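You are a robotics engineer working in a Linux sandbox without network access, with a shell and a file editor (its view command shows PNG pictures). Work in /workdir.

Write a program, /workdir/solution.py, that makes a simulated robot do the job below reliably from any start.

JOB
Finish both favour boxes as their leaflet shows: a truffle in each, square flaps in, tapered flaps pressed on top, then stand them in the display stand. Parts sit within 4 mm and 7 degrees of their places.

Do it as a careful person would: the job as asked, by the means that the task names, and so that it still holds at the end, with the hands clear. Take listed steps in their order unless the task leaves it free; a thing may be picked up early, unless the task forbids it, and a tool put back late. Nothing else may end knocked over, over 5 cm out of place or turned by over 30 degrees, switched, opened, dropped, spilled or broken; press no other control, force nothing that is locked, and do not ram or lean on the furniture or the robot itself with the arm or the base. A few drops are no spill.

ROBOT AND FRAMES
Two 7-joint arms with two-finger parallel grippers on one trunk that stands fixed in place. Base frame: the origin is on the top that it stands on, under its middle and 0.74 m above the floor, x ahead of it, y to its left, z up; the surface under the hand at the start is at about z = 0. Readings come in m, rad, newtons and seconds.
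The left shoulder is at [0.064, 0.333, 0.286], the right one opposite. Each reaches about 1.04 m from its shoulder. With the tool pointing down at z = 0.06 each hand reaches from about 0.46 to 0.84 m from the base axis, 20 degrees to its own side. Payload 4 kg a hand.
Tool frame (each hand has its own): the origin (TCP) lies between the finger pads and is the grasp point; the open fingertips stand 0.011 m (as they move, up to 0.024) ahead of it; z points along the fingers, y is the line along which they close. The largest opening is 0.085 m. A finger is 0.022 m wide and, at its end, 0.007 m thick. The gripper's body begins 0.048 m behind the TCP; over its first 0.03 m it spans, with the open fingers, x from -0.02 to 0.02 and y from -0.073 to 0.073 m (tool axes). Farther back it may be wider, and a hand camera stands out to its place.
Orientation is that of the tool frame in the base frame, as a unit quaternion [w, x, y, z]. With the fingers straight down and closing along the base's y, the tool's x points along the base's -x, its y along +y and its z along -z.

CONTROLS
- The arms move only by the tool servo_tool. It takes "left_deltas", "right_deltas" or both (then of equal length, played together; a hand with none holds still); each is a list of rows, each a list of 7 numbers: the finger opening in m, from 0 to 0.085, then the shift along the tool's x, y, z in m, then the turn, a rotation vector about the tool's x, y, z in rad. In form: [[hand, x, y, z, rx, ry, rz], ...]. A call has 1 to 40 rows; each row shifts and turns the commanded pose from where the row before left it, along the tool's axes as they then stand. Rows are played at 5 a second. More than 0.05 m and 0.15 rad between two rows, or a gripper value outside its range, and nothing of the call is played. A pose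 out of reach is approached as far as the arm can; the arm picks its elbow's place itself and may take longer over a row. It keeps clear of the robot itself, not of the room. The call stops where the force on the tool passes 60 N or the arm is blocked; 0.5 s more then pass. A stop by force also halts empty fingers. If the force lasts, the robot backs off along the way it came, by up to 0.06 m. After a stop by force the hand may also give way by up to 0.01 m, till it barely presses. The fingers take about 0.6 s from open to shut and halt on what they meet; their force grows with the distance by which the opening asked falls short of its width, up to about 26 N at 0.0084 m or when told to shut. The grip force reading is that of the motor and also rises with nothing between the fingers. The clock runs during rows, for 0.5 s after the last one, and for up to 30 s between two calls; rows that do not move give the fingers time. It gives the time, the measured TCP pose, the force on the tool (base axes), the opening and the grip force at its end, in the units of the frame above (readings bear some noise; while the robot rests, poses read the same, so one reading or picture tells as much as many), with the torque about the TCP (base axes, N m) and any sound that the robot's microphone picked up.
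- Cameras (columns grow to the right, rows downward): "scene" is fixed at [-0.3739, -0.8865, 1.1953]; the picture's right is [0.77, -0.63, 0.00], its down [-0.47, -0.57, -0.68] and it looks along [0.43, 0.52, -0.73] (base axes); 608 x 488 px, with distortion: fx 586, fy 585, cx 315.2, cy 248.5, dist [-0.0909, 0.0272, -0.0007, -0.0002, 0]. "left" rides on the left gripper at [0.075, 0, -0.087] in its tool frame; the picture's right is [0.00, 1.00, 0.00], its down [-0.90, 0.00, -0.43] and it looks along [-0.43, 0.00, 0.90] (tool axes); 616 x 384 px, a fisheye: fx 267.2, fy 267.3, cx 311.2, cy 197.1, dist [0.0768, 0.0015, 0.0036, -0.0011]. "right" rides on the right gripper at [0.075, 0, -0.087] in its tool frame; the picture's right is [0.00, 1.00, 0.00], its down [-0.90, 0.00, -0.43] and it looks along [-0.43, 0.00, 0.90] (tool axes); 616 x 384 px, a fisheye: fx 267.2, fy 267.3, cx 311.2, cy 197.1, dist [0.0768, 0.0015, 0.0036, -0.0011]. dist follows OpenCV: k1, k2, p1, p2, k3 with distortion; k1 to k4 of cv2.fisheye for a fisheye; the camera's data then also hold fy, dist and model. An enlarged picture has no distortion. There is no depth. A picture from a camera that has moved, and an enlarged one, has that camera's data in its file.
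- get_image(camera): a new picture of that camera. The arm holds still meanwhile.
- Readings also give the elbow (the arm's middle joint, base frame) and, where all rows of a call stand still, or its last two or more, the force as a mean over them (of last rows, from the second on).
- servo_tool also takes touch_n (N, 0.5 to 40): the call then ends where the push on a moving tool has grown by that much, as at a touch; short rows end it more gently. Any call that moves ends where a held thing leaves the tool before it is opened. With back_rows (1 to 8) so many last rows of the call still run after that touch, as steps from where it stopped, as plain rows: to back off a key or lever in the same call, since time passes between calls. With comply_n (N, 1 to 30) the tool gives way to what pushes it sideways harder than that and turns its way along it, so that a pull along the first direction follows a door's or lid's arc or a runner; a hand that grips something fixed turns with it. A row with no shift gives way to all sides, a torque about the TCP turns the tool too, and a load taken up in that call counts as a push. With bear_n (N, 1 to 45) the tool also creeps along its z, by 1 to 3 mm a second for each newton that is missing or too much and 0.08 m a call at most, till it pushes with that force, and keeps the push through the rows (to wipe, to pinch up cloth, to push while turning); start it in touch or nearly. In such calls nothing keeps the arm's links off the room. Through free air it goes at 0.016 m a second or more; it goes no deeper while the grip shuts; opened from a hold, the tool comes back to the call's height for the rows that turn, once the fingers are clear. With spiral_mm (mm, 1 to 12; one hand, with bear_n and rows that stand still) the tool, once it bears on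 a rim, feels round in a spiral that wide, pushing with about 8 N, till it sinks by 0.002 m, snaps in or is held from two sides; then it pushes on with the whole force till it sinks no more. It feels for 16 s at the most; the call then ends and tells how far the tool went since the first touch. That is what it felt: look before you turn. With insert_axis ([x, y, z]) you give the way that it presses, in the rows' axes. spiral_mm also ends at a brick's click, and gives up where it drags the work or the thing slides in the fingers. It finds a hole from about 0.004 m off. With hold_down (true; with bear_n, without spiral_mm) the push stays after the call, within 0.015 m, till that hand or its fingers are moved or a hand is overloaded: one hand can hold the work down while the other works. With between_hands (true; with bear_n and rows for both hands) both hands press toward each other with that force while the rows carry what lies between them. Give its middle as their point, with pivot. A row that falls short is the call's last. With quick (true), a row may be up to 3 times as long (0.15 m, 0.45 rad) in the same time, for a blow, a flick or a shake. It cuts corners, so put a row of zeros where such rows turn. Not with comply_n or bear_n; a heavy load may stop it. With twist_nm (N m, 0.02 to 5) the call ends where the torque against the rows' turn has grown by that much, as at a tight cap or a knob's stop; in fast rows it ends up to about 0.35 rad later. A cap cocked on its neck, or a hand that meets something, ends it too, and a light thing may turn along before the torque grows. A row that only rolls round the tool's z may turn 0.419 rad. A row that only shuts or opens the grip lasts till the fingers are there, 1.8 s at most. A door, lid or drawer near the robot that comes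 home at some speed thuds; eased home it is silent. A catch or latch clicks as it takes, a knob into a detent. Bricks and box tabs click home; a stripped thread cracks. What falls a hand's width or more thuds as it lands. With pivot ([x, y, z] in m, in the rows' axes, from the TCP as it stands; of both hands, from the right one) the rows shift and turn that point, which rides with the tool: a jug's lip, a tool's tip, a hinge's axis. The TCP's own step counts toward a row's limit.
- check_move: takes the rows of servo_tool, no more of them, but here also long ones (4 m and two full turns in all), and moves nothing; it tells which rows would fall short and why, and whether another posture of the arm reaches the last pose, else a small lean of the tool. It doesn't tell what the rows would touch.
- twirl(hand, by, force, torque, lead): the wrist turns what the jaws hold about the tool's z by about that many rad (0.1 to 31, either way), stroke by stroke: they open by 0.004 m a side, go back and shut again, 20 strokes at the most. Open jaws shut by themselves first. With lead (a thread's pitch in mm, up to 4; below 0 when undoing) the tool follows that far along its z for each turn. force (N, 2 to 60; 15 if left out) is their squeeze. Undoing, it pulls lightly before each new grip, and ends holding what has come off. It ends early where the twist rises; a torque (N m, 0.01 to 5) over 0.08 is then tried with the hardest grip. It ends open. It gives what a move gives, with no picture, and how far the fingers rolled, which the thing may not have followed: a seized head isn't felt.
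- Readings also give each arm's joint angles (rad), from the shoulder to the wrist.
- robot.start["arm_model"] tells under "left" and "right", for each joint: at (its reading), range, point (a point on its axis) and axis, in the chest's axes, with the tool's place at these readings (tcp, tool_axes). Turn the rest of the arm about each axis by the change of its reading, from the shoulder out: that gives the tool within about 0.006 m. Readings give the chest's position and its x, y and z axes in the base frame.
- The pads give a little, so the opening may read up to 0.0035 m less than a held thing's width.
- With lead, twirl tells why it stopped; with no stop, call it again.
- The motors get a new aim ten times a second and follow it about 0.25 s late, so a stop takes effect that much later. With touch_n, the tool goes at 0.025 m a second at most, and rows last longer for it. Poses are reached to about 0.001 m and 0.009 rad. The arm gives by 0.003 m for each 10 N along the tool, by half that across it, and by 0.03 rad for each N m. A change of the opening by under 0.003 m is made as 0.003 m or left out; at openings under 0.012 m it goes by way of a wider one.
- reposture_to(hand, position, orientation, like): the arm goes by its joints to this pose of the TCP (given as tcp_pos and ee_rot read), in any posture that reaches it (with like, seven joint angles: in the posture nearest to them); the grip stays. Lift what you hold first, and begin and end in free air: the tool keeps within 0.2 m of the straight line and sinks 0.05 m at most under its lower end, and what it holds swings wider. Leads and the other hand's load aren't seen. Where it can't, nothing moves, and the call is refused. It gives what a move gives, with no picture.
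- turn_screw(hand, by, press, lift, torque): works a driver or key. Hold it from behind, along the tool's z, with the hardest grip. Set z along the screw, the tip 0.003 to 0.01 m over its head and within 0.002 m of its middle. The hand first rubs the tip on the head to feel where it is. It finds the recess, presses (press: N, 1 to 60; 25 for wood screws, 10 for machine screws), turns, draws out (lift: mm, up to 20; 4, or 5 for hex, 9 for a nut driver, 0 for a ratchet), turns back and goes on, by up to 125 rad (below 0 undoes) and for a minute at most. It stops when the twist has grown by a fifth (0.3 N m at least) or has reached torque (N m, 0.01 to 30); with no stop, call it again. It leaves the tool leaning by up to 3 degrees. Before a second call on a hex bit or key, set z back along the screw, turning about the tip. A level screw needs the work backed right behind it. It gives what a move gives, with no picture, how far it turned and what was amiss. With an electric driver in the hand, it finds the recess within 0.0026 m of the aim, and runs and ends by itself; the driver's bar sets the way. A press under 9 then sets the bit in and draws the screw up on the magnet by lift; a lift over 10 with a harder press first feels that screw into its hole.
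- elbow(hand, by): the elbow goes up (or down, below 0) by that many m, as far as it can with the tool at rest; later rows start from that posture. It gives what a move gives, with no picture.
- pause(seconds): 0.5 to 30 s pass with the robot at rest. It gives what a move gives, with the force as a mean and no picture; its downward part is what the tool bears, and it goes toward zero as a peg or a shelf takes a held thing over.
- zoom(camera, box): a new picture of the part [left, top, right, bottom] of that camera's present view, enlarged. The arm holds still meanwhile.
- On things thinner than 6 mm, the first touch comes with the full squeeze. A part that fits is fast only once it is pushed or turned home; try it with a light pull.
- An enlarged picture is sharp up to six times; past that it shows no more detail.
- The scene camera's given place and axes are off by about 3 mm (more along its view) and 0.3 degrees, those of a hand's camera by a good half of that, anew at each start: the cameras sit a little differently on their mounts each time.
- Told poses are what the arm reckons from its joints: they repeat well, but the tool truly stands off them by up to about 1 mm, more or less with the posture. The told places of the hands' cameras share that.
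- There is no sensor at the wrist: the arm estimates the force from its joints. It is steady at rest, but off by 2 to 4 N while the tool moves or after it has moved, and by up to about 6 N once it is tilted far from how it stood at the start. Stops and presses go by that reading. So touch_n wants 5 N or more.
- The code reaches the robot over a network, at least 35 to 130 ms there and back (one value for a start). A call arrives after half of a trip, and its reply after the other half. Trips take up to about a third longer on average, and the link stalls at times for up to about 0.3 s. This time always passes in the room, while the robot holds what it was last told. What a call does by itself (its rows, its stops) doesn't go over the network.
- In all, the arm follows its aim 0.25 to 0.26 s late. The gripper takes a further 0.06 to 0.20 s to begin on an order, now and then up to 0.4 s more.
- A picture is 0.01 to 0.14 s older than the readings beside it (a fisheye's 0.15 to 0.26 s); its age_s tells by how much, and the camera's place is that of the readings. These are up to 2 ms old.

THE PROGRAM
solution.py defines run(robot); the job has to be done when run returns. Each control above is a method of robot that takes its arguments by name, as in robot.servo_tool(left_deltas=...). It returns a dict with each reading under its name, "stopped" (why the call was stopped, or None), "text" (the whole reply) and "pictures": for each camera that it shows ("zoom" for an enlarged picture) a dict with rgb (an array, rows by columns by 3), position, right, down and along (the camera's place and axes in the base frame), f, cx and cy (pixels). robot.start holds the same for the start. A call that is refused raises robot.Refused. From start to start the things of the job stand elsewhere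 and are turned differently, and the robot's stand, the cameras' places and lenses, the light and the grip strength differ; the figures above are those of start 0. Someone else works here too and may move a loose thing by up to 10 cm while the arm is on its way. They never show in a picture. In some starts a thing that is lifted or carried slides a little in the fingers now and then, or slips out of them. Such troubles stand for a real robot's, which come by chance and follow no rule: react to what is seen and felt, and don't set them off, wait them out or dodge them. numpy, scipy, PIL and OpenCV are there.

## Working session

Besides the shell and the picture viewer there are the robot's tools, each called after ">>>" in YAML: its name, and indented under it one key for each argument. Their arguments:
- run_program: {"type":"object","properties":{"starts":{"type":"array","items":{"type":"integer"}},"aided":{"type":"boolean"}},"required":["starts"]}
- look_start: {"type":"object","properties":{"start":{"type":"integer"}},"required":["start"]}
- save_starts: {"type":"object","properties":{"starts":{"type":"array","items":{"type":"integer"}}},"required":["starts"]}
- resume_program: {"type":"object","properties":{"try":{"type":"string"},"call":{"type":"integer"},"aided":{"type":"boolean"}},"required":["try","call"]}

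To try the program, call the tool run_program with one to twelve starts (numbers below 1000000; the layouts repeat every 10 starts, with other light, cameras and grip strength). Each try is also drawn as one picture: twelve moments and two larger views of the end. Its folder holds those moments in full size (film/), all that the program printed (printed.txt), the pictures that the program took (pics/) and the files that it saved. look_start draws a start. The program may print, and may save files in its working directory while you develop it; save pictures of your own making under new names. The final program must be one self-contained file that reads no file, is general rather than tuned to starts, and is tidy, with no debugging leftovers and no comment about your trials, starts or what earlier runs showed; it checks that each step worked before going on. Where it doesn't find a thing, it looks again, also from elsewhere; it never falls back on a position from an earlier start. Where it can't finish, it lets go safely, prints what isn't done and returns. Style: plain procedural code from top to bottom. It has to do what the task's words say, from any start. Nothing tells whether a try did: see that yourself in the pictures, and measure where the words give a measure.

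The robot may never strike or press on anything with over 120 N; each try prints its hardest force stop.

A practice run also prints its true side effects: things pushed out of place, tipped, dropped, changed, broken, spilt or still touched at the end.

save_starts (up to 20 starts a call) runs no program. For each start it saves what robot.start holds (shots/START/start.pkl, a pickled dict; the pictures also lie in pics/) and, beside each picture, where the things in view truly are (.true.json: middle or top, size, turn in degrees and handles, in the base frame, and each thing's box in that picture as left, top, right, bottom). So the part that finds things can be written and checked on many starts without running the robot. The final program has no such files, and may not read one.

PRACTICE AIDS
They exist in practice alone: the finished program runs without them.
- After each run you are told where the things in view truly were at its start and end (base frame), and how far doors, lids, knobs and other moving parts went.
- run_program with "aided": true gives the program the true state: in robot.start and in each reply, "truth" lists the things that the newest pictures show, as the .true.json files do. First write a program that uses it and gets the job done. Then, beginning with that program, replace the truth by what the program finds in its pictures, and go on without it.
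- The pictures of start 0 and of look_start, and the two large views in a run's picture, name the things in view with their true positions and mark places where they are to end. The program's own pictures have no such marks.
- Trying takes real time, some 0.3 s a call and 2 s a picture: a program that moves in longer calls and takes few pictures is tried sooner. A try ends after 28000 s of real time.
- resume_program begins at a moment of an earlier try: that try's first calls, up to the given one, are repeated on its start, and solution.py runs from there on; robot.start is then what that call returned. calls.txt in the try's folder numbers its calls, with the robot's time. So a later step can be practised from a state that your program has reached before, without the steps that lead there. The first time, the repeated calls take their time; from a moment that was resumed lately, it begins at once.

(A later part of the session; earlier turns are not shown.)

```bash
cd /workdir && cat p1.py
```

```text
"""Fill, close and display two favour boxes.

The left hand drops a truffle into each box. The right hand folds the flaps by
closing its fingers over them, lifts each box by its base and passes it to the
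left hand, which takes it by the mouth and stands it in a well of the stand.
"""
from types import SimpleNamespace

import cv2
import numpy as np
from scipy import ndimage
from scipy.spatial.transform import Rotation

# Sizes of the things, in metres. A box's frame has its origin in the middle of
# the square base, x along the mouth and z from the base to the mouth.
SIDE, BODY, HEIGHT, MOUTH, BORDER, HINGE = 0.0503, 0.100, 0.1225, 0.102, 0.0028, 0.0248
SQUARE_FLAP = (0, 0.0488), (0.0249, 0.0488)  # two edges, each as distance from the hinge and length
TAPERED_FLAP = (0, 0.050), (0.0259, 0.0412)
GLUE_STRIP = (0.009, 0.0445), (0.0185, 0.0445)
RESTING_FACES = [0, 1, 0.29], [1, 1, -0.155], [-1, 1, -0.155], [0, 0, -1]  # which ways of a loose box can face down
LOOSE_PLAY = [0.01, 0.01, 0.01, 0.1, 0.1, 0.1]
CRADLE_HALF, CRADLE_TOP, BASE_IN_CRADLE = np.array([0.138, 0.030]), 0.065, 0.1305
CRADLE_PLAY = [0.01, 0.01, 0.001, 0.02, 0.003, 0.1]  # how a box may lie in the cradle, along and about its axes
STAND_HALF, STAND_TOP, WELL, WELL_FLOOR = np.array([0.135, 0.055]), 0.021, 0.052, 0.011
TRAY_HALF, TRAY_WALL, TRAY_FLOOR, TRAY_RIM = np.array([0.070, 0.040]), 0.004, 0.004, 0.012
TRUFFLE_WIDTH, TRUFFLE_RISE = 0.024, 0.011  # the rise is the height of its middle

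# Flap angles (square, square, tapered, tapered) at each stage; 0 is upright.
STAGES = {"open": np.radians([5.5, 5.5, -15.5, -15.5]),
          "squares in": np.radians([90, 90, -15.5, -15.5]),
          "closed": ()}

UP = np.array([0.0, 0.0, 1.0])


# ---------------------------------------------------------------- geometry

def unit(vector):
    return np.asarray(vector, float) / np.linalg.norm(vector)


def rotation(vector):
    return Rotation.from_rotvec(vector).as_matrix()


def turn_between(first, second):
    """The rotation vector from one orientation to another, in the first one's axes."""
    return Rotation.from_matrix(first.T @ second).as_rotvec()


def frame(z, x):
    """Axes with this z, and with x as near as possible to the given one."""
    z = unit(z)
    x = unit(x - z * np.dot(x, z))
    return np.column_stack([x, np.cross(z, x), z])


def level(degrees):
    return np.array([np.cos(np.radians(degrees)), np.sin(np.radians(degrees)), 0.0])


def heading(vector):
    return np.degrees(np.arctan2(vector[1], vector[0]))


def down(degrees):
    """Axes with z down and x (a hand's camera side) toward this heading."""
    return frame(-UP, level(degrees))


def nearest_turn(degrees, wanted, period):
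    """The heading that equals `degrees` but for whole periods and lies nearest to `wanted`."""
    return wanted + (degrees - wanted + period / 2) % period - period / 2


def at_height(point, z):
    return np.array([point[0], point[1], z])


def pointing_down(x, y, z, degrees, lean=0):
    """A tool pose; a pose is a position and axes. The lean turns the fingers toward the camera's side."""
    return np.array([x, y, z]), down(degrees) @ rotation([0, np.radians(lean), 0])


def advanced(pose, distance):
    """The pose, shifted along its own z."""
    return pose[0] + pose[1][:, 2] * distance, pose[1]


def raised(pose, z):
    """The pose, lifted to at least this height."""
    return at_height(pose[0], max(z, pose[0][2])), pose[1]


def ridden(pose, local):
    """Where a pose that is given in another one's frame lies."""
    return pose[0] + pose[1] @ local[0], pose[1] @ local[1]


def inverse(pose):
    return -pose[0] @ pose[1], pose[1].T


def turned_toward(pose, way):
    """A box looks the same after a half turn: of its two poses, the one whose x lies nearer to this way."""
    return pose if pose[1][:, 0] @ way > 0 else (pose[0], pose[1] * [-1, -1, 1])


def tip_length(opening):
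    """How far the fingertips stand ahead of the TCP: they swing on links as they close."""
    return np.sqrt(0.0575 ** 2 - (opening / 2 - 0.0055) ** 2) - 0.033


# ---------------------------------------------------------------- pictures

def project(picture, points):
    points = np.asarray(points, float) - picture["position"]
    x, y, z = (points @ picture[axis] for axis in ("right", "down", "along"))
    if picture.get("model") == "fisheye":
        radius = np.hypot(x, y) + 1e-9
        angle = np.arctan2(radius, z)
        scale = angle * np.polyval([*picture["dist"][::-1], 1], angle ** 2) / radius
    else:
        scale = 1 / np.maximum(z, 1e-3)
    return np.stack([picture["cx"] + picture["f"] * x * scale,
                     picture["cy"] + picture.get("fy", picture["f"]) * y * scale], -1)


def on_plane(picture, pixels, z):
    """Where the rays through these pixels meet the level plane at height z."""
    focal = [picture["f"], picture.get("fy", picture["f"])]
    flat = (np.reshape(pixels, (-1, 2)) - [picture["cx"], picture["cy"]]) / focal
    if picture.get("model") == "fisheye":
        flat = cv2.fisheye.undistortPoints(flat[:, None], np.eye(3), np.array(picture["dist"], float))[:, 0]
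    rays = flat[:, :1] * picture["right"] + flat[:, 1:] * picture["down"] + picture["along"]
    return picture["position"] + rays * (z - picture["position"][2]) / np.minimum(rays[:, 2:], -1e-3)


def colour(picture, name):
    """How strongly each pixel has the named colour, whatever its brightness: 0 to about 1."""
    if name not in picture:
        r, g, b = cv2.split(cv2.GaussianBlur(picture["rgb"].astype(np.float32), (0, 0), 0.8))
        excess = {"red": (r - 2 * g + np.minimum(b, r)) / 0.45,
                  "green": np.minimum(g - r, 2.5 * (g - b)) / 0.22,
                  "gold": (np.minimum(g, r) - b) / 0.36,
                  "blue": (b - g) / 0.10}[name]
        picture[name] = np.clip(excess / (r + g + b + 20), 0, 1)
    return picture[name]


def read(image, pixels):
    """The image's values at these pixels; 0 outside of it."""
    return ndimage.map_coordinates(image, [pixels[..., 1], pixels[..., 0]], order=1, output=np.float32)


# ---------------------------------------------------------------- shapes
# A shape is a list of layers, painted in order; a layer is a list of polygons
# (corners, 1 if it has the thing's colour else 0), seen only from the side on
# which their corners run anticlockwise.

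def facing(corners, outward):
    corners = np.array(corners, float)
    normal = np.cross(corners[1] - corners[0], corners[2] - corners[0])
    return corners if normal @ outward > 0 else corners[::-1]


def inset(triangle, margin):
    lengths = np.linalg.norm(np.roll(triangle, 1, 0) - np.roll(triangle, 2, 0), axis=1)
    centre = lengths @ triangle / lengths.sum()
    radius = np.linalg.norm(np.cross(triangle[1] - triangle[0], triangle[2] - triangle[0])) / lengths.sum()
    return centre + (triangle - centre) * (1 - margin / radius)


def both_sides(corners):
    return [(np.array(corners), 1), (np.array(corners)[::-1], 1)]


def flap_polygon(index, angle, edges):
    outward = level((-45, 135, 45, -135)[index])
    hinge, along = np.cross(UP, outward), -np.sin(angle) * outward - np.cos(angle) * UP
    (near, near_length), (far, far_length) = edges
    corners = [outward * HINGE + along * distance + hinge * length / 2 for distance, length in
               ((near, near_length), (near, -near_length), (far, -far_length), (far, far_length))]
    return facing(corners, np.cos(angle) * outward - np.sin(angle) * UP)


def box_shape(flaps=()):
    """Red card with patterned panels; without flap angles, a closed box."""
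    corner, end = SIDE / np.sqrt(2), MOUTH / 2
    body = both_sides([[end, 0, BODY], [-end, 0, BODY], [-end, 0, HEIGHT], [end, 0, HEIGHT]])
    body.append((facing([level(angle) * corner for angle in (0, 90, 180, 270)], -UP), 1))
    for y in (-1, 1):
        panels = [[[x * corner, 0, 0], [0, y * corner, 0], [x * end, 0, BODY]] for x in (-1, 1)]
        for panel in panels + [[[0, y * corner, 0], [end, 0, BODY], [-end, 0, BODY]]]:
            panel = facing(panel, [0, y, 0])
            body += [(panel, 1), (inset(panel, BORDER), 0)]
    layers = [body]
    for index, angle in enumerate(flaps):
        if index < 2:
            glue = flap_polygon(index, angle, GLUE_STRIP)
            layers.append(both_sides(flap_polygon(index, angle, SQUARE_FLAP)) + [(glue, 0)])
        else:
            layers.append(both_sides(flap_polygon(index, angle, TAPERED_FLAP)))
    return layers


def well_shape(_=()):
    """A well's green floor: a square with its diagonals along x and y."""
    return [both_sides([level(angle) * WELL / np.sqrt(2) for angle in (0, 90, 180, 270)])]


def outline(corners):
    """Points about 2 mm apart round a polygon, and the way the edge runs at each."""
    points, ways = [], []
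    for start, end in zip(corners, np.roll(corners, -1, 0)):
        count = int(np.linalg.norm(end - start) / 0.00203) + 1
        points.append(np.linspace(start, end, count, endpoint=False))
        ways.append(np.tile(unit(end - start), (count, 1)))
    return np.vstack(points), np.vstack(ways)


def finger_hulls(picture):
    """The pixels that the fingers of the camera's own hand cover, as convex hulls."""
    position, axes, opening = picture["hand"]
    tip = tip_length(opening)
    for side in (-1, 1):
        for sections in ([(0.012, 0.009, tip + 0.001), (0.015, 0.022, tip - 0.04)],
                         [(0.021, 0.035, tip - 0.04), (0.021, 0.05, -0.05)]):
            corners = [[x * half, side * (opening / 2 + y), z] for half, thick, z in sections
                       for x in (-1, 1) for y in (-0.001, thick)]
            pixels = project(picture, position + np.array(corners) @ axes.T)
            yield cv2.convexHull(np.clip(pixels, -5000, 5000).astype(np.int32))


def expected_edges(picture, layers, pose, lowest):
    """Which outline points lie on a colour edge in this picture, and the way into the colour there."""
    position, axes = pose
    eye = (picture["position"] - position) @ axes
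    label = np.zeros(picture["rgb"].shape[:2], np.uint8)
    order = layers[:1] + sorted(layers[1:], key=lambda layer: -np.linalg.norm(layer[0][0].mean(0) - eye))
    for corners, value in (polygon for layer in order for polygon in layer):
        if np.cross(corners[1] - corners[0], corners[2] - corners[0]) @ (eye - corners[0]) > 0:
            pixels = project(picture, position + outline(corners)[0] @ axes.T)
            cv2.fillPoly(label, [np.round(np.clip(pixels, -5000, 5000) * 8).astype(np.int32)], value, shift=3)
    label = label.astype(np.float32) + 1
    for hull in finger_hulls(picture):
        cv2.fillConvexPoly(label, hull, 0)
    points, ways = (np.vstack(part) for part in zip(*(outline(c) for layer in layers for c, _ in layer)))
    points = position + points @ axes.T
    pixels = project(picture, points)
    tangent = project(picture, points + 0.001 * ways @ axes.T) - pixels
    tangent /= np.linalg.norm(tangent, axis=1, keepdims=True) + 1e-9
    normal = tangent[:, ::-1] * [1, -1]
    sides = np.array([[read(label, pixels + across * normal + along * tangent) for along in (-3, 3)]
                      for across in (-1.6, 1.6)])
    step = (sides[1] - sides[0]).mean(0)
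    chosen = np.flatnonzero((np.abs(step) > 0.75) & (sides.min((0, 1)) > 0.99) & (points[:, 2] > lowest))
    return chosen, points[chosen], normal[chosen] * np.sign(step[chosen])[:, None]


def pixel_size(picture, points):
    return np.linalg.norm(points - picture["position"], axis=-1) / picture["f"]


def find_edges(picture, name, points, inward, reach):
    """How many pixels inward of each point the colour sets in; nan where it doesn't within reach."""
    size = pixel_size(picture, points)[:, None]
    span = max(3, int(1.5 * reach / size.mean()))
    steps = np.arange(-span - 2, span + 3)
    profile = read(colour(picture, name), project(picture, points)[:, None] + steps[:, None] * inward[:, None])
    width = max(1.0, 0.0003 / size.mean())
    slope = ndimage.gaussian_filter1d(profile, width, axis=1, order=1, mode="nearest") * width * 2.5
    peaks = (slope >= np.roll(slope, 1, 1)) & (slope >= np.roll(slope, -1, 1)) & (slope > 0.2)
    rating = (peaks * slope * np.exp(-0.5 * (steps / span * 1.5) ** 2))[:, 2:-2]
    best, rows = rating.argmax(1) + 2, np.arange(len(points))
    before, top, after = (slope[rows, best + k] for k in (-1, 0, 1))
    fraction = (after - before) / (4 * top - 2 * before - 2 * after + 1e-6)
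    return np.where(rating.max(1) > 0, steps[best] + fraction, np.nan)


def best_shift(picture, name, layers, pose, shifts, lowest=-1):
    """Of these shifts of the pose, the one that puts the shape's edges best onto the colour's."""
    _, points, inward = expected_edges(picture, layers, pose, lowest)
    if len(points) < 10:
        return shifts[0], 0.0
    gap = max(1.0, 0.0015 / pixel_size(picture, points).mean())
    image = cv2.GaussianBlur(colour(picture, name), (0, 0), 0.7 * gap)
    pixels = project(picture, points[None, ::2] + shifts[:, None])
    scores = (read(image, pixels + gap * inward[::2]) - read(image, pixels - gap * inward[::2])).mean(1)
    return shifts[scores.argmax()], scores.max()


def grid(reach, step):
    line = np.arange(-reach, reach + step / 2, step)
    return np.array([[x, y, 0] for x in line for y in line])


def fit(pictures, name, shape, pose, spread, flaps=(), basis=None, camera_spread=0.0, lowest=-1):
    """Fit a shape to the colour edges in the pictures.

    `spread` tells how far the pose may be off, along and about the axes of `basis`
    (its own if none is given). The flap angles are fitted too, and with
    `camera_spread` the camera's offset on its hand. `match` is the share of the
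    edge points that lie where they should, `support` their lead over the others.
    """
    basis = pose[1] if basis is None else basis
    spread = np.r_[spread, [camera_spread] * 3, [0.1] * len(flaps)]
    free = np.flatnonzero(spread)
    change = np.zeros(len(spread))

    def posed(change, mount=np.zeros((3, 3))):
        return pose[0] + basis @ change[:3] - mount @ change[6:9], rotation(basis @ change[3:6]) @ pose[1]

    def all_points(change):
        return np.vstack([outline(corners)[0] for layer in shape(flaps + change[9:]) for corners, _ in layer])

    matching, count = 0, 1
    for reach in (0.004, 0.0028, 0.002, 0.0014, 0.001, 0.001):
        trials = [change] + [change + 1e-4 * np.eye(len(change))[k] for k in free]
        outlines = [all_points(change)] * (len(trials) - len(flaps))
        outlines += [all_points(trial) for trial in trials[len(outlines):]]
        slopes, misses = [], []
        for picture in pictures:
            poses = [posed(trial, picture["hand"][1]) for trial in trials]
            chosen, points, inward = expected_edges(picture, shape(flaps + change[9:]), poses[0], lowest)
            if len(chosen) < 20:
                continue
            size = pixel_size(picture, points)
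            places = np.array([(project(picture, position + local[chosen] @ axes.T) * inward).sum(1) * size
                               for (position, axes), local in zip(poses, outlines)])
            slopes.append((places[1:] - places[0]).T / 1e-4)
            misses.append(find_edges(picture, name, points, inward, reach) * size)
        if not misses:
            break
        slopes, misses = np.vstack(slopes), np.concatenate(misses)
        found = np.isfinite(misses)
        slopes, misses, step = slopes[found], misses[found], np.zeros(len(free))
        for _ in range(4):
            weights = 1 / (1 + ((misses - slopes @ step) / (0.4 * reach)) ** 2) ** 2 / (0.0006 + 0.3 * reach) ** 2
            step = np.linalg.solve((slopes.T * weights) @ slopes + np.diag(spread[free] ** -2),
                                   (slopes.T * weights) @ misses - change[free] / spread[free] ** 2)
        change[free] += step
        matching, count = (np.abs(misses - slopes @ step) < 0.0007).sum(), len(found)
    return SimpleNamespace(pose=posed(change), flaps=flaps + change[9:], offset=change[6:9],
                           match=matching / count, support=2 * matching - count)


# ---------------------------------------------------------------- things in a picture

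def on_work_top(point):
    return -0.03 < point[0] < 0.38 and -0.5 < point[1] < 0.35


def patches(picture, name, least):
    mask = (colour(picture, name) > least).astype(np.uint8)
    contours = cv2.findContours(mask, cv2.RETR_EXTERNAL, cv2.CHAIN_APPROX_NONE)[0]
    return [cv2.convexHull(contour) for contour in contours if len(contour) > 15]


def rectangles(picture, name, z, size):
    """Middle and long side's heading of the coloured rectangles of this size that lie at height z."""
    for least in (0.35, 0.2, 0.5):
        found = []
        for patch in patches(picture, name, least):
            corners = (on_plane(picture, patch, z)[:, :2] * 1000).astype(np.float32)
            middle, sides, angle = cv2.minAreaRect(corners)
            middle = at_height(np.array(middle) / 1000, z)
            if (np.abs(np.sort(sides)[::-1] / 1000 - size).max() < 0.009 and on_work_top(middle)
                    and cv2.contourArea(corners) > 0.8 * np.prod(sides)):
                found.append((middle, angle + 90 * (sides[1] > sides[0])))
        if found:
            return found
    return []


def tray_in(picture):
    for middle, angle in rectangles(picture, "blue", TRAY_RIM - 0.003, 2 * TRAY_HALF):
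        return middle, frame(UP, level(angle))
    return None


def beyond(points, pose, half):
    """How far each point lies outside of a level rectangle; below 0 inside it."""
    return (np.abs((points - pose[0]) @ pose[1])[..., :2] - half).max(-1)


def between(first, second):
    """The level pose midway between two places, with x along them."""
    return (first + second) / 2, frame(UP, first - second)


def floor_under(points, scene, margin):
    """The height of the top, tray, stand or cradle under each point, with all walls thicker by the margin."""
    wells = [((middle, axes @ rotation(UP * np.pi / 4)), WELL / 2, WELL_FLOOR) for middle, axes in scene.wells]
    blocks = [(scene.cradle, CRADLE_HALF, CRADLE_TOP, []), (scene.stand, STAND_HALF, STAND_TOP, wells)]
    if scene.tray:
        blocks.append((scene.tray, TRAY_HALF, TRAY_RIM, [(scene.tray, TRAY_HALF - TRAY_WALL, TRAY_FLOOR)]))
    floor = 0.0
    for pose, half, top, hollows in blocks:
        heights = np.where(beyond(points, pose, half) < margin, top, 0.0)
        for pose, half, bottom in hollows:
            heights[beyond(points, pose, half) < -margin] = bottom
        floor = np.maximum(floor, heights)
    return floor


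def golden_spots(picture):
    """The middle and width, in pixels, of each golden disc, also of one that is half hidden."""
    for patch in patches(picture, "gold", 0.5):
        middle, radius = cv2.minEnclosingCircle(patch)
        if cv2.contourArea(patch) > 0.35 * np.pi * radius ** 2:
            yield np.array(middle), 2 * radius


def truffles_in(picture, scene):
    """The middles of the loose truffles; each lies as far down its line of sight as there is room for it."""
    ball = grid(TRUFFLE_RISE, 0.001)
    ball = ball[np.linalg.norm(ball, axis=1) < TRUFFLE_RISE]
    ball[:, 2] = -np.sqrt(TRUFFLE_RISE ** 2 - (ball ** 2).sum(1))
    found = []
    for pixel, pixel_width in golden_spots(picture):
        line = on_plane(picture, pixel, TRUFFLE_RISE + np.arange(0.0001, CRADLE_TOP + 0.001, 0.001)[:, None])
        undersides = line[:, None] + ball
        middle = line[(undersides[..., 2] > floor_under(undersides, scene, -0.0015)).all(1).argmax()]
        boxed = any(np.linalg.norm((middle - box.pose[0])[:2]) < 0.045 for box in scene.boxes)
        size = pixel_width * pixel_size(picture, middle) / TRUFFLE_WIDTH
        if 0.55 < size < 1.25 and on_work_top(middle) and not boxed:
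            found.append(middle)
    return found


def truffle_inside(picture, pose):
    """Whether a truffle shows in a box's opening: it has more green in it than blue, the red card less."""
    pixels = project(picture, pose[0] + grid(0.02, 0.0005) @ (pose[1] @ rotation(UP * np.pi / 4)).T)
    smooth = cv2.GaussianBlur(picture["rgb"].astype(np.float32), (0, 0), 3)
    red, green, blue = (read(channel, pixels) for channel in cv2.split(smooth))
    return ((green > blue + 3) & (red > green)).mean() > 0.025


def red_spots(picture, z):
    """The places at height z in which the picture shows about a box's worth of red, reddest first."""
    cells = np.stack(np.meshgrid(np.arange(-0.02, 0.34, 0.004), np.arange(-0.45, 0.35, 0.004), z), -1)[:, :, 0]
    amount = ndimage.gaussian_filter(read(colour(picture, "red"), project(picture, cells)), 4)
    peaks = (amount == ndimage.maximum_filter(amount, 17)) & (amount > 0.25)
    return cells[peaks][np.argsort(-amount[peaks])]


def best_box(picture, poses, shifts, spread, count, flaps=(), lowest=-1):
    """Shift each pose to where a box suits the picture, fit this many of the likeliest, and give the best fit."""
    guesses = []
    for position, axes in poses:
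        shift, score = best_shift(picture, "red", box_shape(flaps), (position, axes), shifts, lowest)
        guesses.append((score, position + shift, axes))
    fits = [fit([picture], "red", box_shape, pose, spread, flaps, lowest=lowest)
            for _, *pose in sorted(guesses, key=lambda guess: -guess[0])[:count]]
    return max(fits, key=lambda box: box.support)


def cradled_box_in(picture, stages, middle, headings, reach):
    """The best fit of a box that stands base up near this place, with which of the stages it is at."""
    poses, fits = [(at_height(middle, BASE_IN_CRADLE), down(angle)) for angle in headings], []
    for stage in stages:
        fits.append(best_box(picture, poses, grid(reach, 0.002), CRADLE_PLAY, 2, STAGES[stage], CRADLE_TOP))
        fits[-1].stage = stage
    return max(fits, key=lambda box: box.support)


def loose_box_in(picture, scene, middle):
    """The best fit of a closed box that lies or stands near this place."""
    floor, poses = min(floor_under(middle[None], scene, 0)[0], STAND_TOP), []
    for face in map(unit, RESTING_FACES):
        height = floor + SIDE / np.sqrt(2) * np.abs(face[:2]).max()
        for angle in range(0, 360, 10):
            axes = down(angle) @ frame(face, np.array([0.01, 0, 1])).T
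            poses.append((at_height(middle - axes[:, 2] * HEIGHT * 0.65, height), axes))
    return best_box(picture, poses, grid(0.051, 0.003), LOOSE_PLAY, 6)
```

```bash
cd /workdir && cat p0.py
```

```text
# ---------------------------------------------------------------- poses

WIDE_OPEN, TRUFFLE_OPEN, TRUFFLE_LOOSE, TRUFFLE_SHUT = 0.085, 0.036, 0.031, 0.020
LOW, CLEAR, HIGH = 0.07, 0.205, 0.38  # at these heights a hand passes over the stand, the boxes, the leaflet
LEAFLET_FOOT = 0.315  # the leaflet stands beyond this x and leans away
ACROSS_SQUARES, ACROSS_TAPERS = 135, 45  # the hand's heading from a box's mouth

# The hand, wrist and camera as balls in the tool's frame: x, y, z and radius.
HAND_BALLS = np.array([[0, 0.045, -0.06, 0.022], [0, -0.045, -0.06, 0.022], [0, 0, -0.11, 0.042],
                       [0, 0, -0.17, 0.046], [0, 0, -0.24, 0.046], [0, 0, -0.31, 0.05],
                       [0.075, 0, -0.095, 0.026], [0.058, 0.025, -0.15, 0.025], [0.058, -0.025, -0.15, 0.025]])

# A change of posture swings the hand wide, so the arms rest far from the shelf on the wall.
REST = {"left": pointing_down(0.26, 0.52, HIGH, -60), "right": pointing_down(0.22, -0.65, 0.35, -90)}
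POSTURE = {"left": [-0.7, -0.15, 0.05, 1.77, 0, 1.53, 1.8], "right": [-0.8, 0.1, 0.3, 1.6, 0, 1.4, -0.4]}
WAY_IN = {"left": [pointing_down(0.33, 0.33, HIGH, -80), pointing_down(0.30, 0.15, HIGH, -90),
                   pointing_down(0.25, 0.05, 0.30, -90)],
          "right": [pointing_down(0.30, -0.40, HIGH, -60), pointing_down(0.22, -0.05, 0.30, -20)]}
CRADLE_VIEWS = {"left": [pointing_down(0.24, 0.11, 0.30, -170), pointing_down(0.22, -0.03, 0.36, 0),
                         pointing_down(0.20, 0.10, 0.30, -90)],
                "right": [pointing_down(0.16, 0.10, 0.30, 0), pointing_down(0.18, 0.0, 0.30, 45),
                          pointing_down(0.20, 0.15, 0.28, -45)]}
TRUFFLE_VIEWS = [pointing_down(0.13, -0.13, 0.22, -90), pointing_down(0.22, -0.20, 0.26, -90, 20),
                 pointing_down(0.22, -0.15, 0.26, -170), pointing_down(0.26, 0.11, 0.30, -170),
                 pointing_down(0.13, 0.12, 0.28, -170), pointing_down(0.22, -0.03, 0.36, 0)]
STAND_VIEWS = [pointing_down(0.23, -0.02, 0.33, -90, 20), pointing_down(0.23, -0.12, 0.30, -90, 25),
               pointing_down(0.23, 0.06, 0.33, -90, 20)]
FALL_VIEWS = [pointing_down(0.22, -0.03, 0.33, 0), pointing_down(0.22, -0.20, 0.33, 0),
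              pointing_down(0.22, 0.12, 0.33, 30)]
MID_TURN = pointing_down(0.22, -0.05, 0.33, 60)  # from here the right wrist can make a half turn either way

# A box's pose in the tool's frame when it is held by its base, and by the band at its mouth.
BASE_HOLD = np.array([0, 0, -0.003]), rotation(UP * np.radians(225))
BAND_AXES = rotation([0, np.radians(-20), 0]) @ frame(-UP, level(0))
BAND_HOLD = np.array([0, 0, 0.006]) - BAND_AXES[:, 2] * HEIGHT, BAND_AXES
JAW_PLAY = [0.005, 0.001, 0.005, 0.01, 0.1, 0.01]  # how a held box may shift, along and about the tool's axes
OFFERED = np.array([0.32, -0.03, 0.46]), frame(np.array([0, 1, 0.18]), UP)  # a box's pose as it changes hands
```

```bash
cd /workdir && sed -n 1,360p p2.py
```

```text
# ---------------------------------------------------------------- the robot

class Trouble(Exception):
    """A step did not go as it should."""


def connect(robot):
    """What the program keeps track of about the robot, for each hand.

    `aim` is the commanded pose. `load` tells of a held thing: where it can be
    set down safely and, for a box, its pose in the tool's frame.
    """
    bot = SimpleNamespace(robot=robot, reply=robot.start, clicks=0,
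                          aim={}, opening={}, load={}, camera={}, camera_offset={}, shoulder={})
    for hand in ("left", "right"):
        position, axes = bot.aim[hand] = measured(bot, hand)
        picture = robot.start["pictures"][hand]
        bot.opening[hand] = min(width(bot, hand), WIDE_OPEN)
        bot.camera[hand] = {**picture, "position": (picture["position"] - position) @ axes,
                            **{axis: picture[axis] @ axes for axis in ("right", "down", "along")}}
        bot.camera_offset[hand] = np.zeros(3)
        bot.shoulder[hand] = np.add(robot.start["chest position"], robot.start["arm_model"][hand]["point"][0])
    return bot


def measured(bot, hand):
    w, x, y, z = bot.reply[f"{hand}_ee_rot"]
    return np.array(bot.reply[f"{hand}_tcp_pos"]), Rotation.from_quat([x, y, z, w]).as_matrix()


def width(bot, hand):
    return bot.reply[f"{hand}_gripper_width"]


def rows_through(start, poses, opening, step=0.04, turn=0.12):
    rows = []
    for (position, axes), (end, end_axes) in zip([start, *poses], poses):
        twist = turn_between(axes, end_axes)
        count = int(max(np.linalg.norm(end - position) / step, np.linalg.norm(twist) / turn)) + 1
        rows += [np.r_[opening, (end - position) @ axes @ rotation(twist * k / count) / count, twist / count].tolist()
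                 for k in range(count)]
    return rows


def in_reach(bot, hand, *poses):
    rows = rows_through(bot.aim[hand], poses, bot.opening[hand], 0.1, 0.3)
    return "every row is in reach" in bot.robot.check_move(**{f"{hand}_deltas": rows})["text"]


def move(bot, hand, *poses, opening=None, step=0.04, touch=None):
    """Go in straight lines through the poses. With `touch`, tell whether that push ended the move."""
    opening = bot.opening[hand] = bot.opening[hand] if opening is None else opening
    rows = rows_through(bot.aim[hand], poses, opening, step) + [[opening] + [0.0] * 6] * 2
    options = {"touch_n": touch} if touch else {}
    for first in range(0, len(rows), 40):
        bot.reply = bot.robot.servo_tool(**{f"{hand}_deltas": rows[first:first + 40]}, **options)
        bot.clicks += bot.reply["text"].count("click")
        stopped = bot.reply["stopped"] or ""
        if stopped or "out of reach" in bot.reply["text"]:
            bot.aim[hand] = measured(bot, hand)
            if "as much as was asked" in stopped:
                return True
            if "left the tool" in stopped:
                bot.load.clear()
                raise Trouble("the held thing slipped out of the fingers")
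            raise Trouble(f"the {hand} hand stopped short ({stopped or 'out of reach'})")
    # The rows are relative, so what is known of the aim drifts; in free air the readings correct it.
    (position, axes), (reached, reached_axes) = poses[-1], measured(bot, hand)
    if np.linalg.norm(bot.reply[f"{hand}_ft_force"]) < 4:
        position = (position + reached) / 2
        axes = axes @ rotation(turn_between(axes, reached_axes) / 4)
    bot.aim[hand] = position, axes
    return False


def grip(bot, hand, opening):
    move(bot, hand, bot.aim[hand], opening=opening)
    return width(bot, hand)


def release(bot, hand):
    grip(bot, hand, bot.load.pop(hand).opening)


def look(bot, hand, point=None, radius=0.05):
    """A picture from a hand's camera: whole, or enlarged round a point."""
    position, axes = measured(bot, hand)
    camera = bot.camera[hand]
    if point is None:
        picture = bot.robot.get_image(camera=hand)["pictures"][hand]
    else:
        point = (point - position) @ axes
        size = np.array(camera["rgb"].shape[1::-1])
        half = np.clip(radius / pixel_size(camera, point), 32, 150)
        middle = np.clip(project(camera, point), half, size - half)
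        box = np.r_[middle - half, middle + half].astype(int).tolist()
        picture = bot.robot.zoom(camera=hand, box=box)["pictures"]["zoom"]
    return {**picture, "position": picture["position"] + axes @ bot.camera_offset[hand],
            "hand": (position, axes, width(bot, hand))}


def at_rest(bot, hand):
    return np.linalg.norm(bot.aim[hand][0] - REST[hand][0]) < 0.01


def rest(bot, hand):
    """Rise, go out of the way, and there put the arm into its working posture."""
    if at_rest(bot, hand):
        return
    (_, y, z), axes = raised(bot.aim[hand], HIGH)
    y = np.clip(y, bot.shoulder[hand][1] - 0.4, bot.shoulder[hand][1] + 0.4)
    upright = np.array([0.25, y, z]), frame(-UP, axes[:, 0] + axes[:, 2] * axes[2, 0])
    route = [raised(bot.aim[hand], CLEAR), upright, WAY_IN[hand][0], REST[hand]]
    while len(route) > 1 and not in_reach(bot, hand, *route):
        route.pop()
    move(bot, hand, *route)
    position, axes = REST[hand]
    x, y, z, w = Rotation.from_matrix(axes).as_quat().tolist()
    bot.reply = bot.robot.reposture_to(hand=hand, position=position.tolist(), orientation=[w, x, y, z],
                                       like=POSTURE[hand])
    bot.aim[hand] = measured(bot, hand)
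    if not at_rest(bot, hand):
        raise Trouble(f"the {hand} hand did not get to its rest")


def route_to(bot, hand, pose):
    route = WAY_IN[hand] if at_rest(bot, hand) else [raised(bot.aim[hand], CLEAR)]
    if np.linalg.norm(turn_between(route[-1][1], pose[1])) > 2:
        route = route + [((route[-1][0] + raised(pose, CLEAR)[0]) / 2, WAY_IN[hand][-1][1])]
    return route + [raised(pose, CLEAR), pose]


def go(bot, hand, pose, opening=None):
    """Travel to a pose over the things on the top; an arm that has wound itself up rests first."""
    if not in_reach(bot, hand, *route_to(bot, hand, pose)):
        rest(bot, hand)
    move(bot, hand, *route_to(bot, hand, pose), opening=opening)


def with_retries(step, bot, *arguments, tries=4):
    for _ in range(tries - 1):
        try:
            return step(bot, *arguments)
        except Trouble as trouble:
            print(f"Trying again: {trouble}.")
    return step(bot, *arguments)


def let_go(bot, hand):
    """Set down whatever a hand still holds, and take the hand away."""
    if hand in bot.load:
        pose = bot.load[hand].safe_place
        move(bot, hand, raised(bot.aim[hand], 0.3), raised(pose, 0.3), raised(pose, pose[0][2] + 0.06))
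        move(bot, hand, pose, step=0.005, touch=5)
        release(bot, hand)
    rest(bot, hand)


# ---------------------------------------------------------------- finding the boxes and the stand

def search_cradle(bot, scene, hand, count):
    """Look from one viewpoint after another till this many boxes are seen base up; farthest left first."""
    for viewpoint in CRADLE_VIEWS[hand]:
        go(bot, hand, viewpoint)
        boxes = []
        for spot in red_spots(look(bot, hand), BASE_IN_CRADLE + 0.01)[:count + 2]:
            picture = look(bot, hand, at_height(spot, 0.115), 0.08)
            box = cradled_box_in(picture, scene.stages, spot, range(-180, 0, 10), 0.02)
            if box.match > 0.55 and all(np.linalg.norm(box.pose[0] - other.pose[0]) > SIDE for other in boxes):
                boxes.append(box)
            if len(boxes) == count:
                scene.boxes = sorted(boxes, key=lambda box: -box.pose[0][1])
                if count == 2:
                    scene.cradle = between(boxes[0].pose[0], boxes[1].pose[0])
                return
    raise Trouble("the boxes are not to be seen in their cradle")


def search_stand(bot, scene, count):
    """Find this many empty wells, as poses with x along the stand; farthest left first."""
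    for viewpoint in STAND_VIEWS:
        go(bot, "left", viewpoint)
        wells = rectangles(look(bot, "left"), "green", WELL_FLOOR, [WELL, WELL])
        if len(wells) == count:
            wells.sort(key=lambda well: -well[0][1])
            if count == 2:
                scene.stand = between(wells[1][0], wells[0][0])
            along = heading(scene.stand[1][:, 0])
            scene.wells = [(middle, frame(UP, level(nearest_turn(angle + 45, along, 90)))) for middle, angle in wells]
            return
    raise Trouble("the stand's wells are not to be seen")


def mouth_heading(box):
    return nearest_turn(heading(box.pose[1][:, 0]), -90, 180)


def inspect(bot, scene, hand, index, viewpoint, opening=None):
    """Bring a box's record up to date from close by; `viewpoint` gives the hand's pose for a box."""
    for _ in range(3):
        box = scene.boxes[index]
        go(bot, hand, viewpoint(bot, box), opening)
        picture = look(bot, hand, box.pose[0], 0.05)
        seen = cradled_box_in(picture, scene.stages, box.pose[0], [mouth_heading(box)], 0.016)
        if seen.match < 0.6:
            search_cradle(bot, scene, hand, len(scene.boxes))
            continue
        seen.picture = picture
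        scene.boxes[index] = seen
        if np.linalg.norm(seen.pose[0] - box.pose[0]) < 0.012:
            return seen
    raise Trouble("a box is not where it was seen")


def calibrate(bot, scene, hand, viewpoints):
    """Find how the camera truly sits on the hand, from views of an open box with the hand turned differently."""
    views = [inspect(bot, scene, hand, 1, viewpoint, WIDE_OPEN) for viewpoint in viewpoints]
    both = fit([view.picture for view in views], "red", box_shape, views[-1].pose, CRADLE_PLAY,
               STAGES["open"], camera_spread=0.003, lowest=CRADLE_TOP)
    if both.match > 0.6 and np.abs(both.offset).max() < 0.006:
        bot.camera_offset[hand] = bot.camera_offset[hand] + both.offset


# ---------------------------------------------------------------- truffles

def camera_over(_, box):
    """The left hand's pose that puts its camera straight over a box."""
    return at_height(box.pose[0] + [0.075, 0, 0], CLEAR), down(-170)


def fingers_over(bot, box):
    """The left hand's pose that holds a truffle straight over a box; close to its shoulder it has to lean."""
    away = unit(at_height(box.pose[0] - bot.shoulder["left"], 0))
    for lean in (0, 10, 20):
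        axes = rotation(np.cross(UP, away) * np.radians(lean)) @ down(mouth_heading(box) + ACROSS_TAPERS)
        pose = advanced((box.pose[0] + 0.06 * UP, axes), -0.016)
        if in_reach(bot, "left", pose, (pose[0] - 0.01 * away - 0.045 * UP, axes)):
            break
    return pose


def search_truffles(bot, scene):
    """The loose truffles, farthest left first; as pinches fail, the search begins from other viewpoints."""
    first = len(scene.failed_pinches) // 2
    for viewpoint in TRUFFLE_VIEWS[first:] + TRUFFLE_VIEWS[:first]:
        go(bot, "left", viewpoint, TRUFFLE_OPEN)
        picture = look(bot, "left")
        scene.tray = tray_in(picture) or scene.tray
        truffles = truffles_in(picture, scene)
        if truffles:
            return sorted(truffles, key=lambda place: -place[1])
    raise Trouble("no truffle is to be seen")


def room_for_hand(bot, scene, pose):
    """The least gap between the hand and the top, leaflet, cradle, right arm and boxes."""
    balls, radii = pose[0] + HAND_BALLS[:, :3] @ pose[1].T, HAND_BALLS[:, 3]
    x, z = balls[:, 0], balls[:, 2]
    gaps = [z - radii, LEAFLET_FOOT + 0.4 * np.minimum(z, 0.4) - x - radii,
            np.hypot(np.maximum(beyond(balls, scene.cradle, CRADLE_HALF), 0), np.maximum(z - CRADLE_TOP, 0)) - radii]
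    posts = [(bot.shoulder["right"], 0.05, 0, 0.2), (bot.shoulder["right"], 0.075, 0.2, 1)]
    posts += [(middle, 0.05, 0, 0.16) for middle in [box.pose[0] for box in scene.boxes] + scene.displayed]
    for middle, radius, bottom, top in posts:
        across = np.linalg.norm(balls[:, :2] - middle[:2], axis=1) - radius
        gaps.append((np.hypot(np.maximum(across, 0), np.maximum(z - top, 0)) - radii)[z > bottom])
    return np.concatenate(gaps).min()


def way_is_free(bot, scene, route):
    """Whether hand and fingers get along these straight lines without meeting anything."""
    for (start, axes), (end, end_axes) in zip(route, route[1:]):
        for share in np.linspace(0, 1, 12):
            pose = start + (end - start) * share, axes @ rotation(turn_between(axes, end_axes) * share)
            if room_for_hand(bot, scene, pose) < 0.002 or floor_under(pose[0][None], scene, 0.04) > pose[0][2] - 0.04:
                return False
    return True


def deepest_pinch(scene, truffle, axes):
    """Where the fingertips get farthest round a truffle without meeting anything: cover, tip, swept points."""
    fingers = np.array([[x, side * (TRUFFLE_OPEN / 2 + y), z] for x in np.linspace(-0.011, 0.011, 5)
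                        for side in (-1, 1) for y in (-0.006, -0.001, 0.004, 0.008) for z in np.linspace(0, -0.03, 6)])
    shifts = np.array([[aside, 0, depth] for aside in (0, 0.004, -0.004, 0.008, -0.008)
                       for depth in np.arange(0.008, -0.0035, -0.001)])
    points = truffle + (shifts[:, None] + fingers) @ axes.T
    free = (points[..., 2] - floor_under(points, scene, 0.003)).min(1) > 0.0009
    covers = np.where(free, np.minimum(shifts[:, 2], 0.011 - np.abs(shifts[:, 0])), -np.inf)
    best = np.argmax(covers - np.abs(shifts[:, 0]) / 5)
    return covers[best], truffle + axes @ shifts[best], points[best]


def truffle_grasps(bot, scene, truffle, others):
    """Poses for pinching a truffle, best first, each with how far the pads reach past its middle."""
    grasps = []
    for angle in range(-180, 31, 15):
        for lean in range(-40, 46, 5):
            axes = pointing_down(*truffle, angle, lean)[1]
            cover, tip, points = deepest_pinch(scene, truffle, axes)
            pose = advanced((tip, axes), -tip_length(TRUFFLE_WIDTH))
            room = min(room_for_hand(bot, scene, advanced(pose, -back)) for back in (0, 0.05, 0.1))
            apart = all(np.linalg.norm((points - other)[:, :2], axis=1).min() > 0.016 for other in others)
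            failed = any(np.linalg.norm(pose[0] - position) < 0.02 and np.linalg.norm(turn_between(axes, tried)) < 0.6
                         for position, tried in scene.failed_pinches)
            if np.isfinite(cover) and room > 0.003 and apart:
                rating = (1000 * min(cover, 0.007) + 300 * min(room - 0.025, 0)
                          - abs(lean) / 12 - abs(angle + 90) / 100 - 10 * failed)
                grasps.append((rating, pose, cover))
    return [grasp[1:] for grasp in sorted(grasps, key=lambda grasp: -grasp[0])]


def choose_grasp(bot, grasps):
    """The first of the grasps that the arm reaches, if possible with some play for a correction."""
    for play in (0.006, 0):
        for pose, depth in grasps:
            round_it = [(pose[0] + play * level(angle), pose[1]) for angle in (0, 90, 180, 270)]
            if in_reach(bot, "left", raised(advanced(pose, -0.1), CLEAR), advanced(pose, -0.1), pose, *round_it):
                return pose, depth
    raise Trouble("the truffle is out of reach")


def pinch_truffle(bot, scene):
    """Close the left fingers on a truffle; gives the grip's depth, the truffle's place and the others'."""
    truffle, *others = search_truffles(bot, scene)
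    pose, depth = choose_grasp(bot, truffle_grasps(bot, scene, truffle, others))
    scene.failed_pinches.append(pose)
    move(bot, "left", raised(advanced(pose, -0.1), CLEAR), advanced(pose, -0.1))
    for back in (0.06, 0.024):
        blocked = move(bot, "left", advanced(pose, -back), step=0.02, touch=8)
        picture = look(bot, "left", truffle, 0.035)
        shifts = [on_plane(picture, pixel, truffle[2])[0] - truffle for pixel, _ in golden_spots(picture)]
        shift = min(shifts, key=np.linalg.norm, default=None)
        if blocked or shift is None or np.linalg.norm(shift) > 0.008:
            move(bot, "left", advanced(pose, -0.1))
            raise Trouble("the way to the truffle is blocked" if blocked else "the truffle is no longer in its place")
    pose = pose[0] + shift, pose[1]
    if move(bot, "left", advanced(pose, -0.02), pose, step=0.005, touch=6):
        depth -= (pose[0] - bot.aim["left"][0]) @ pose[1][:, 2] + 0.001
        move(bot, "left", advanced(bot.aim["left"], -0.001))
    if depth < -0.004 or grip(bot, "left", TRUFFLE_SHUT) < TRUFFLE_SHUT + 0.0015:
        grip(bot, "left", TRUFFLE_OPEN)
        move(bot, "left", advanced(bot.aim["left"], -0.1), step=0.02)
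        raise Trouble("the fingers missed the truffle")
    scene.failed_pinches.clear()
    bot.load["left"] = SimpleNamespace(safe_place=bot.aim["left"], opening=TRUFFLE_LOOSE)
    return depth, truffle, others


def pick_truffle(bot, scene):
    """Grip a truffle. One that a wall keeps the fingers from is first set into the open part of the tray."""
    depth, truffle, others = pinch_truffle(bot, scene)
    if depth < 0.004 and scene.tray:
        middle, axes = scene.tray
        middle = at_height(middle, TRAY_FLOOR + TRUFFLE_RISE + 0.002)
        places = [middle + axes[:, 0] * along for along in (-0.03, 0, 0.03)]
        free = [place for place in places if all(np.linalg.norm(place - other) > 0.045 for other in others)]
        place = min(free or places, key=lambda place: np.linalg.norm(place - truffle - [0, 0.03, 0]))
        start = bot.aim["left"]
        end = start[0] + place - truffle, start[1]
```

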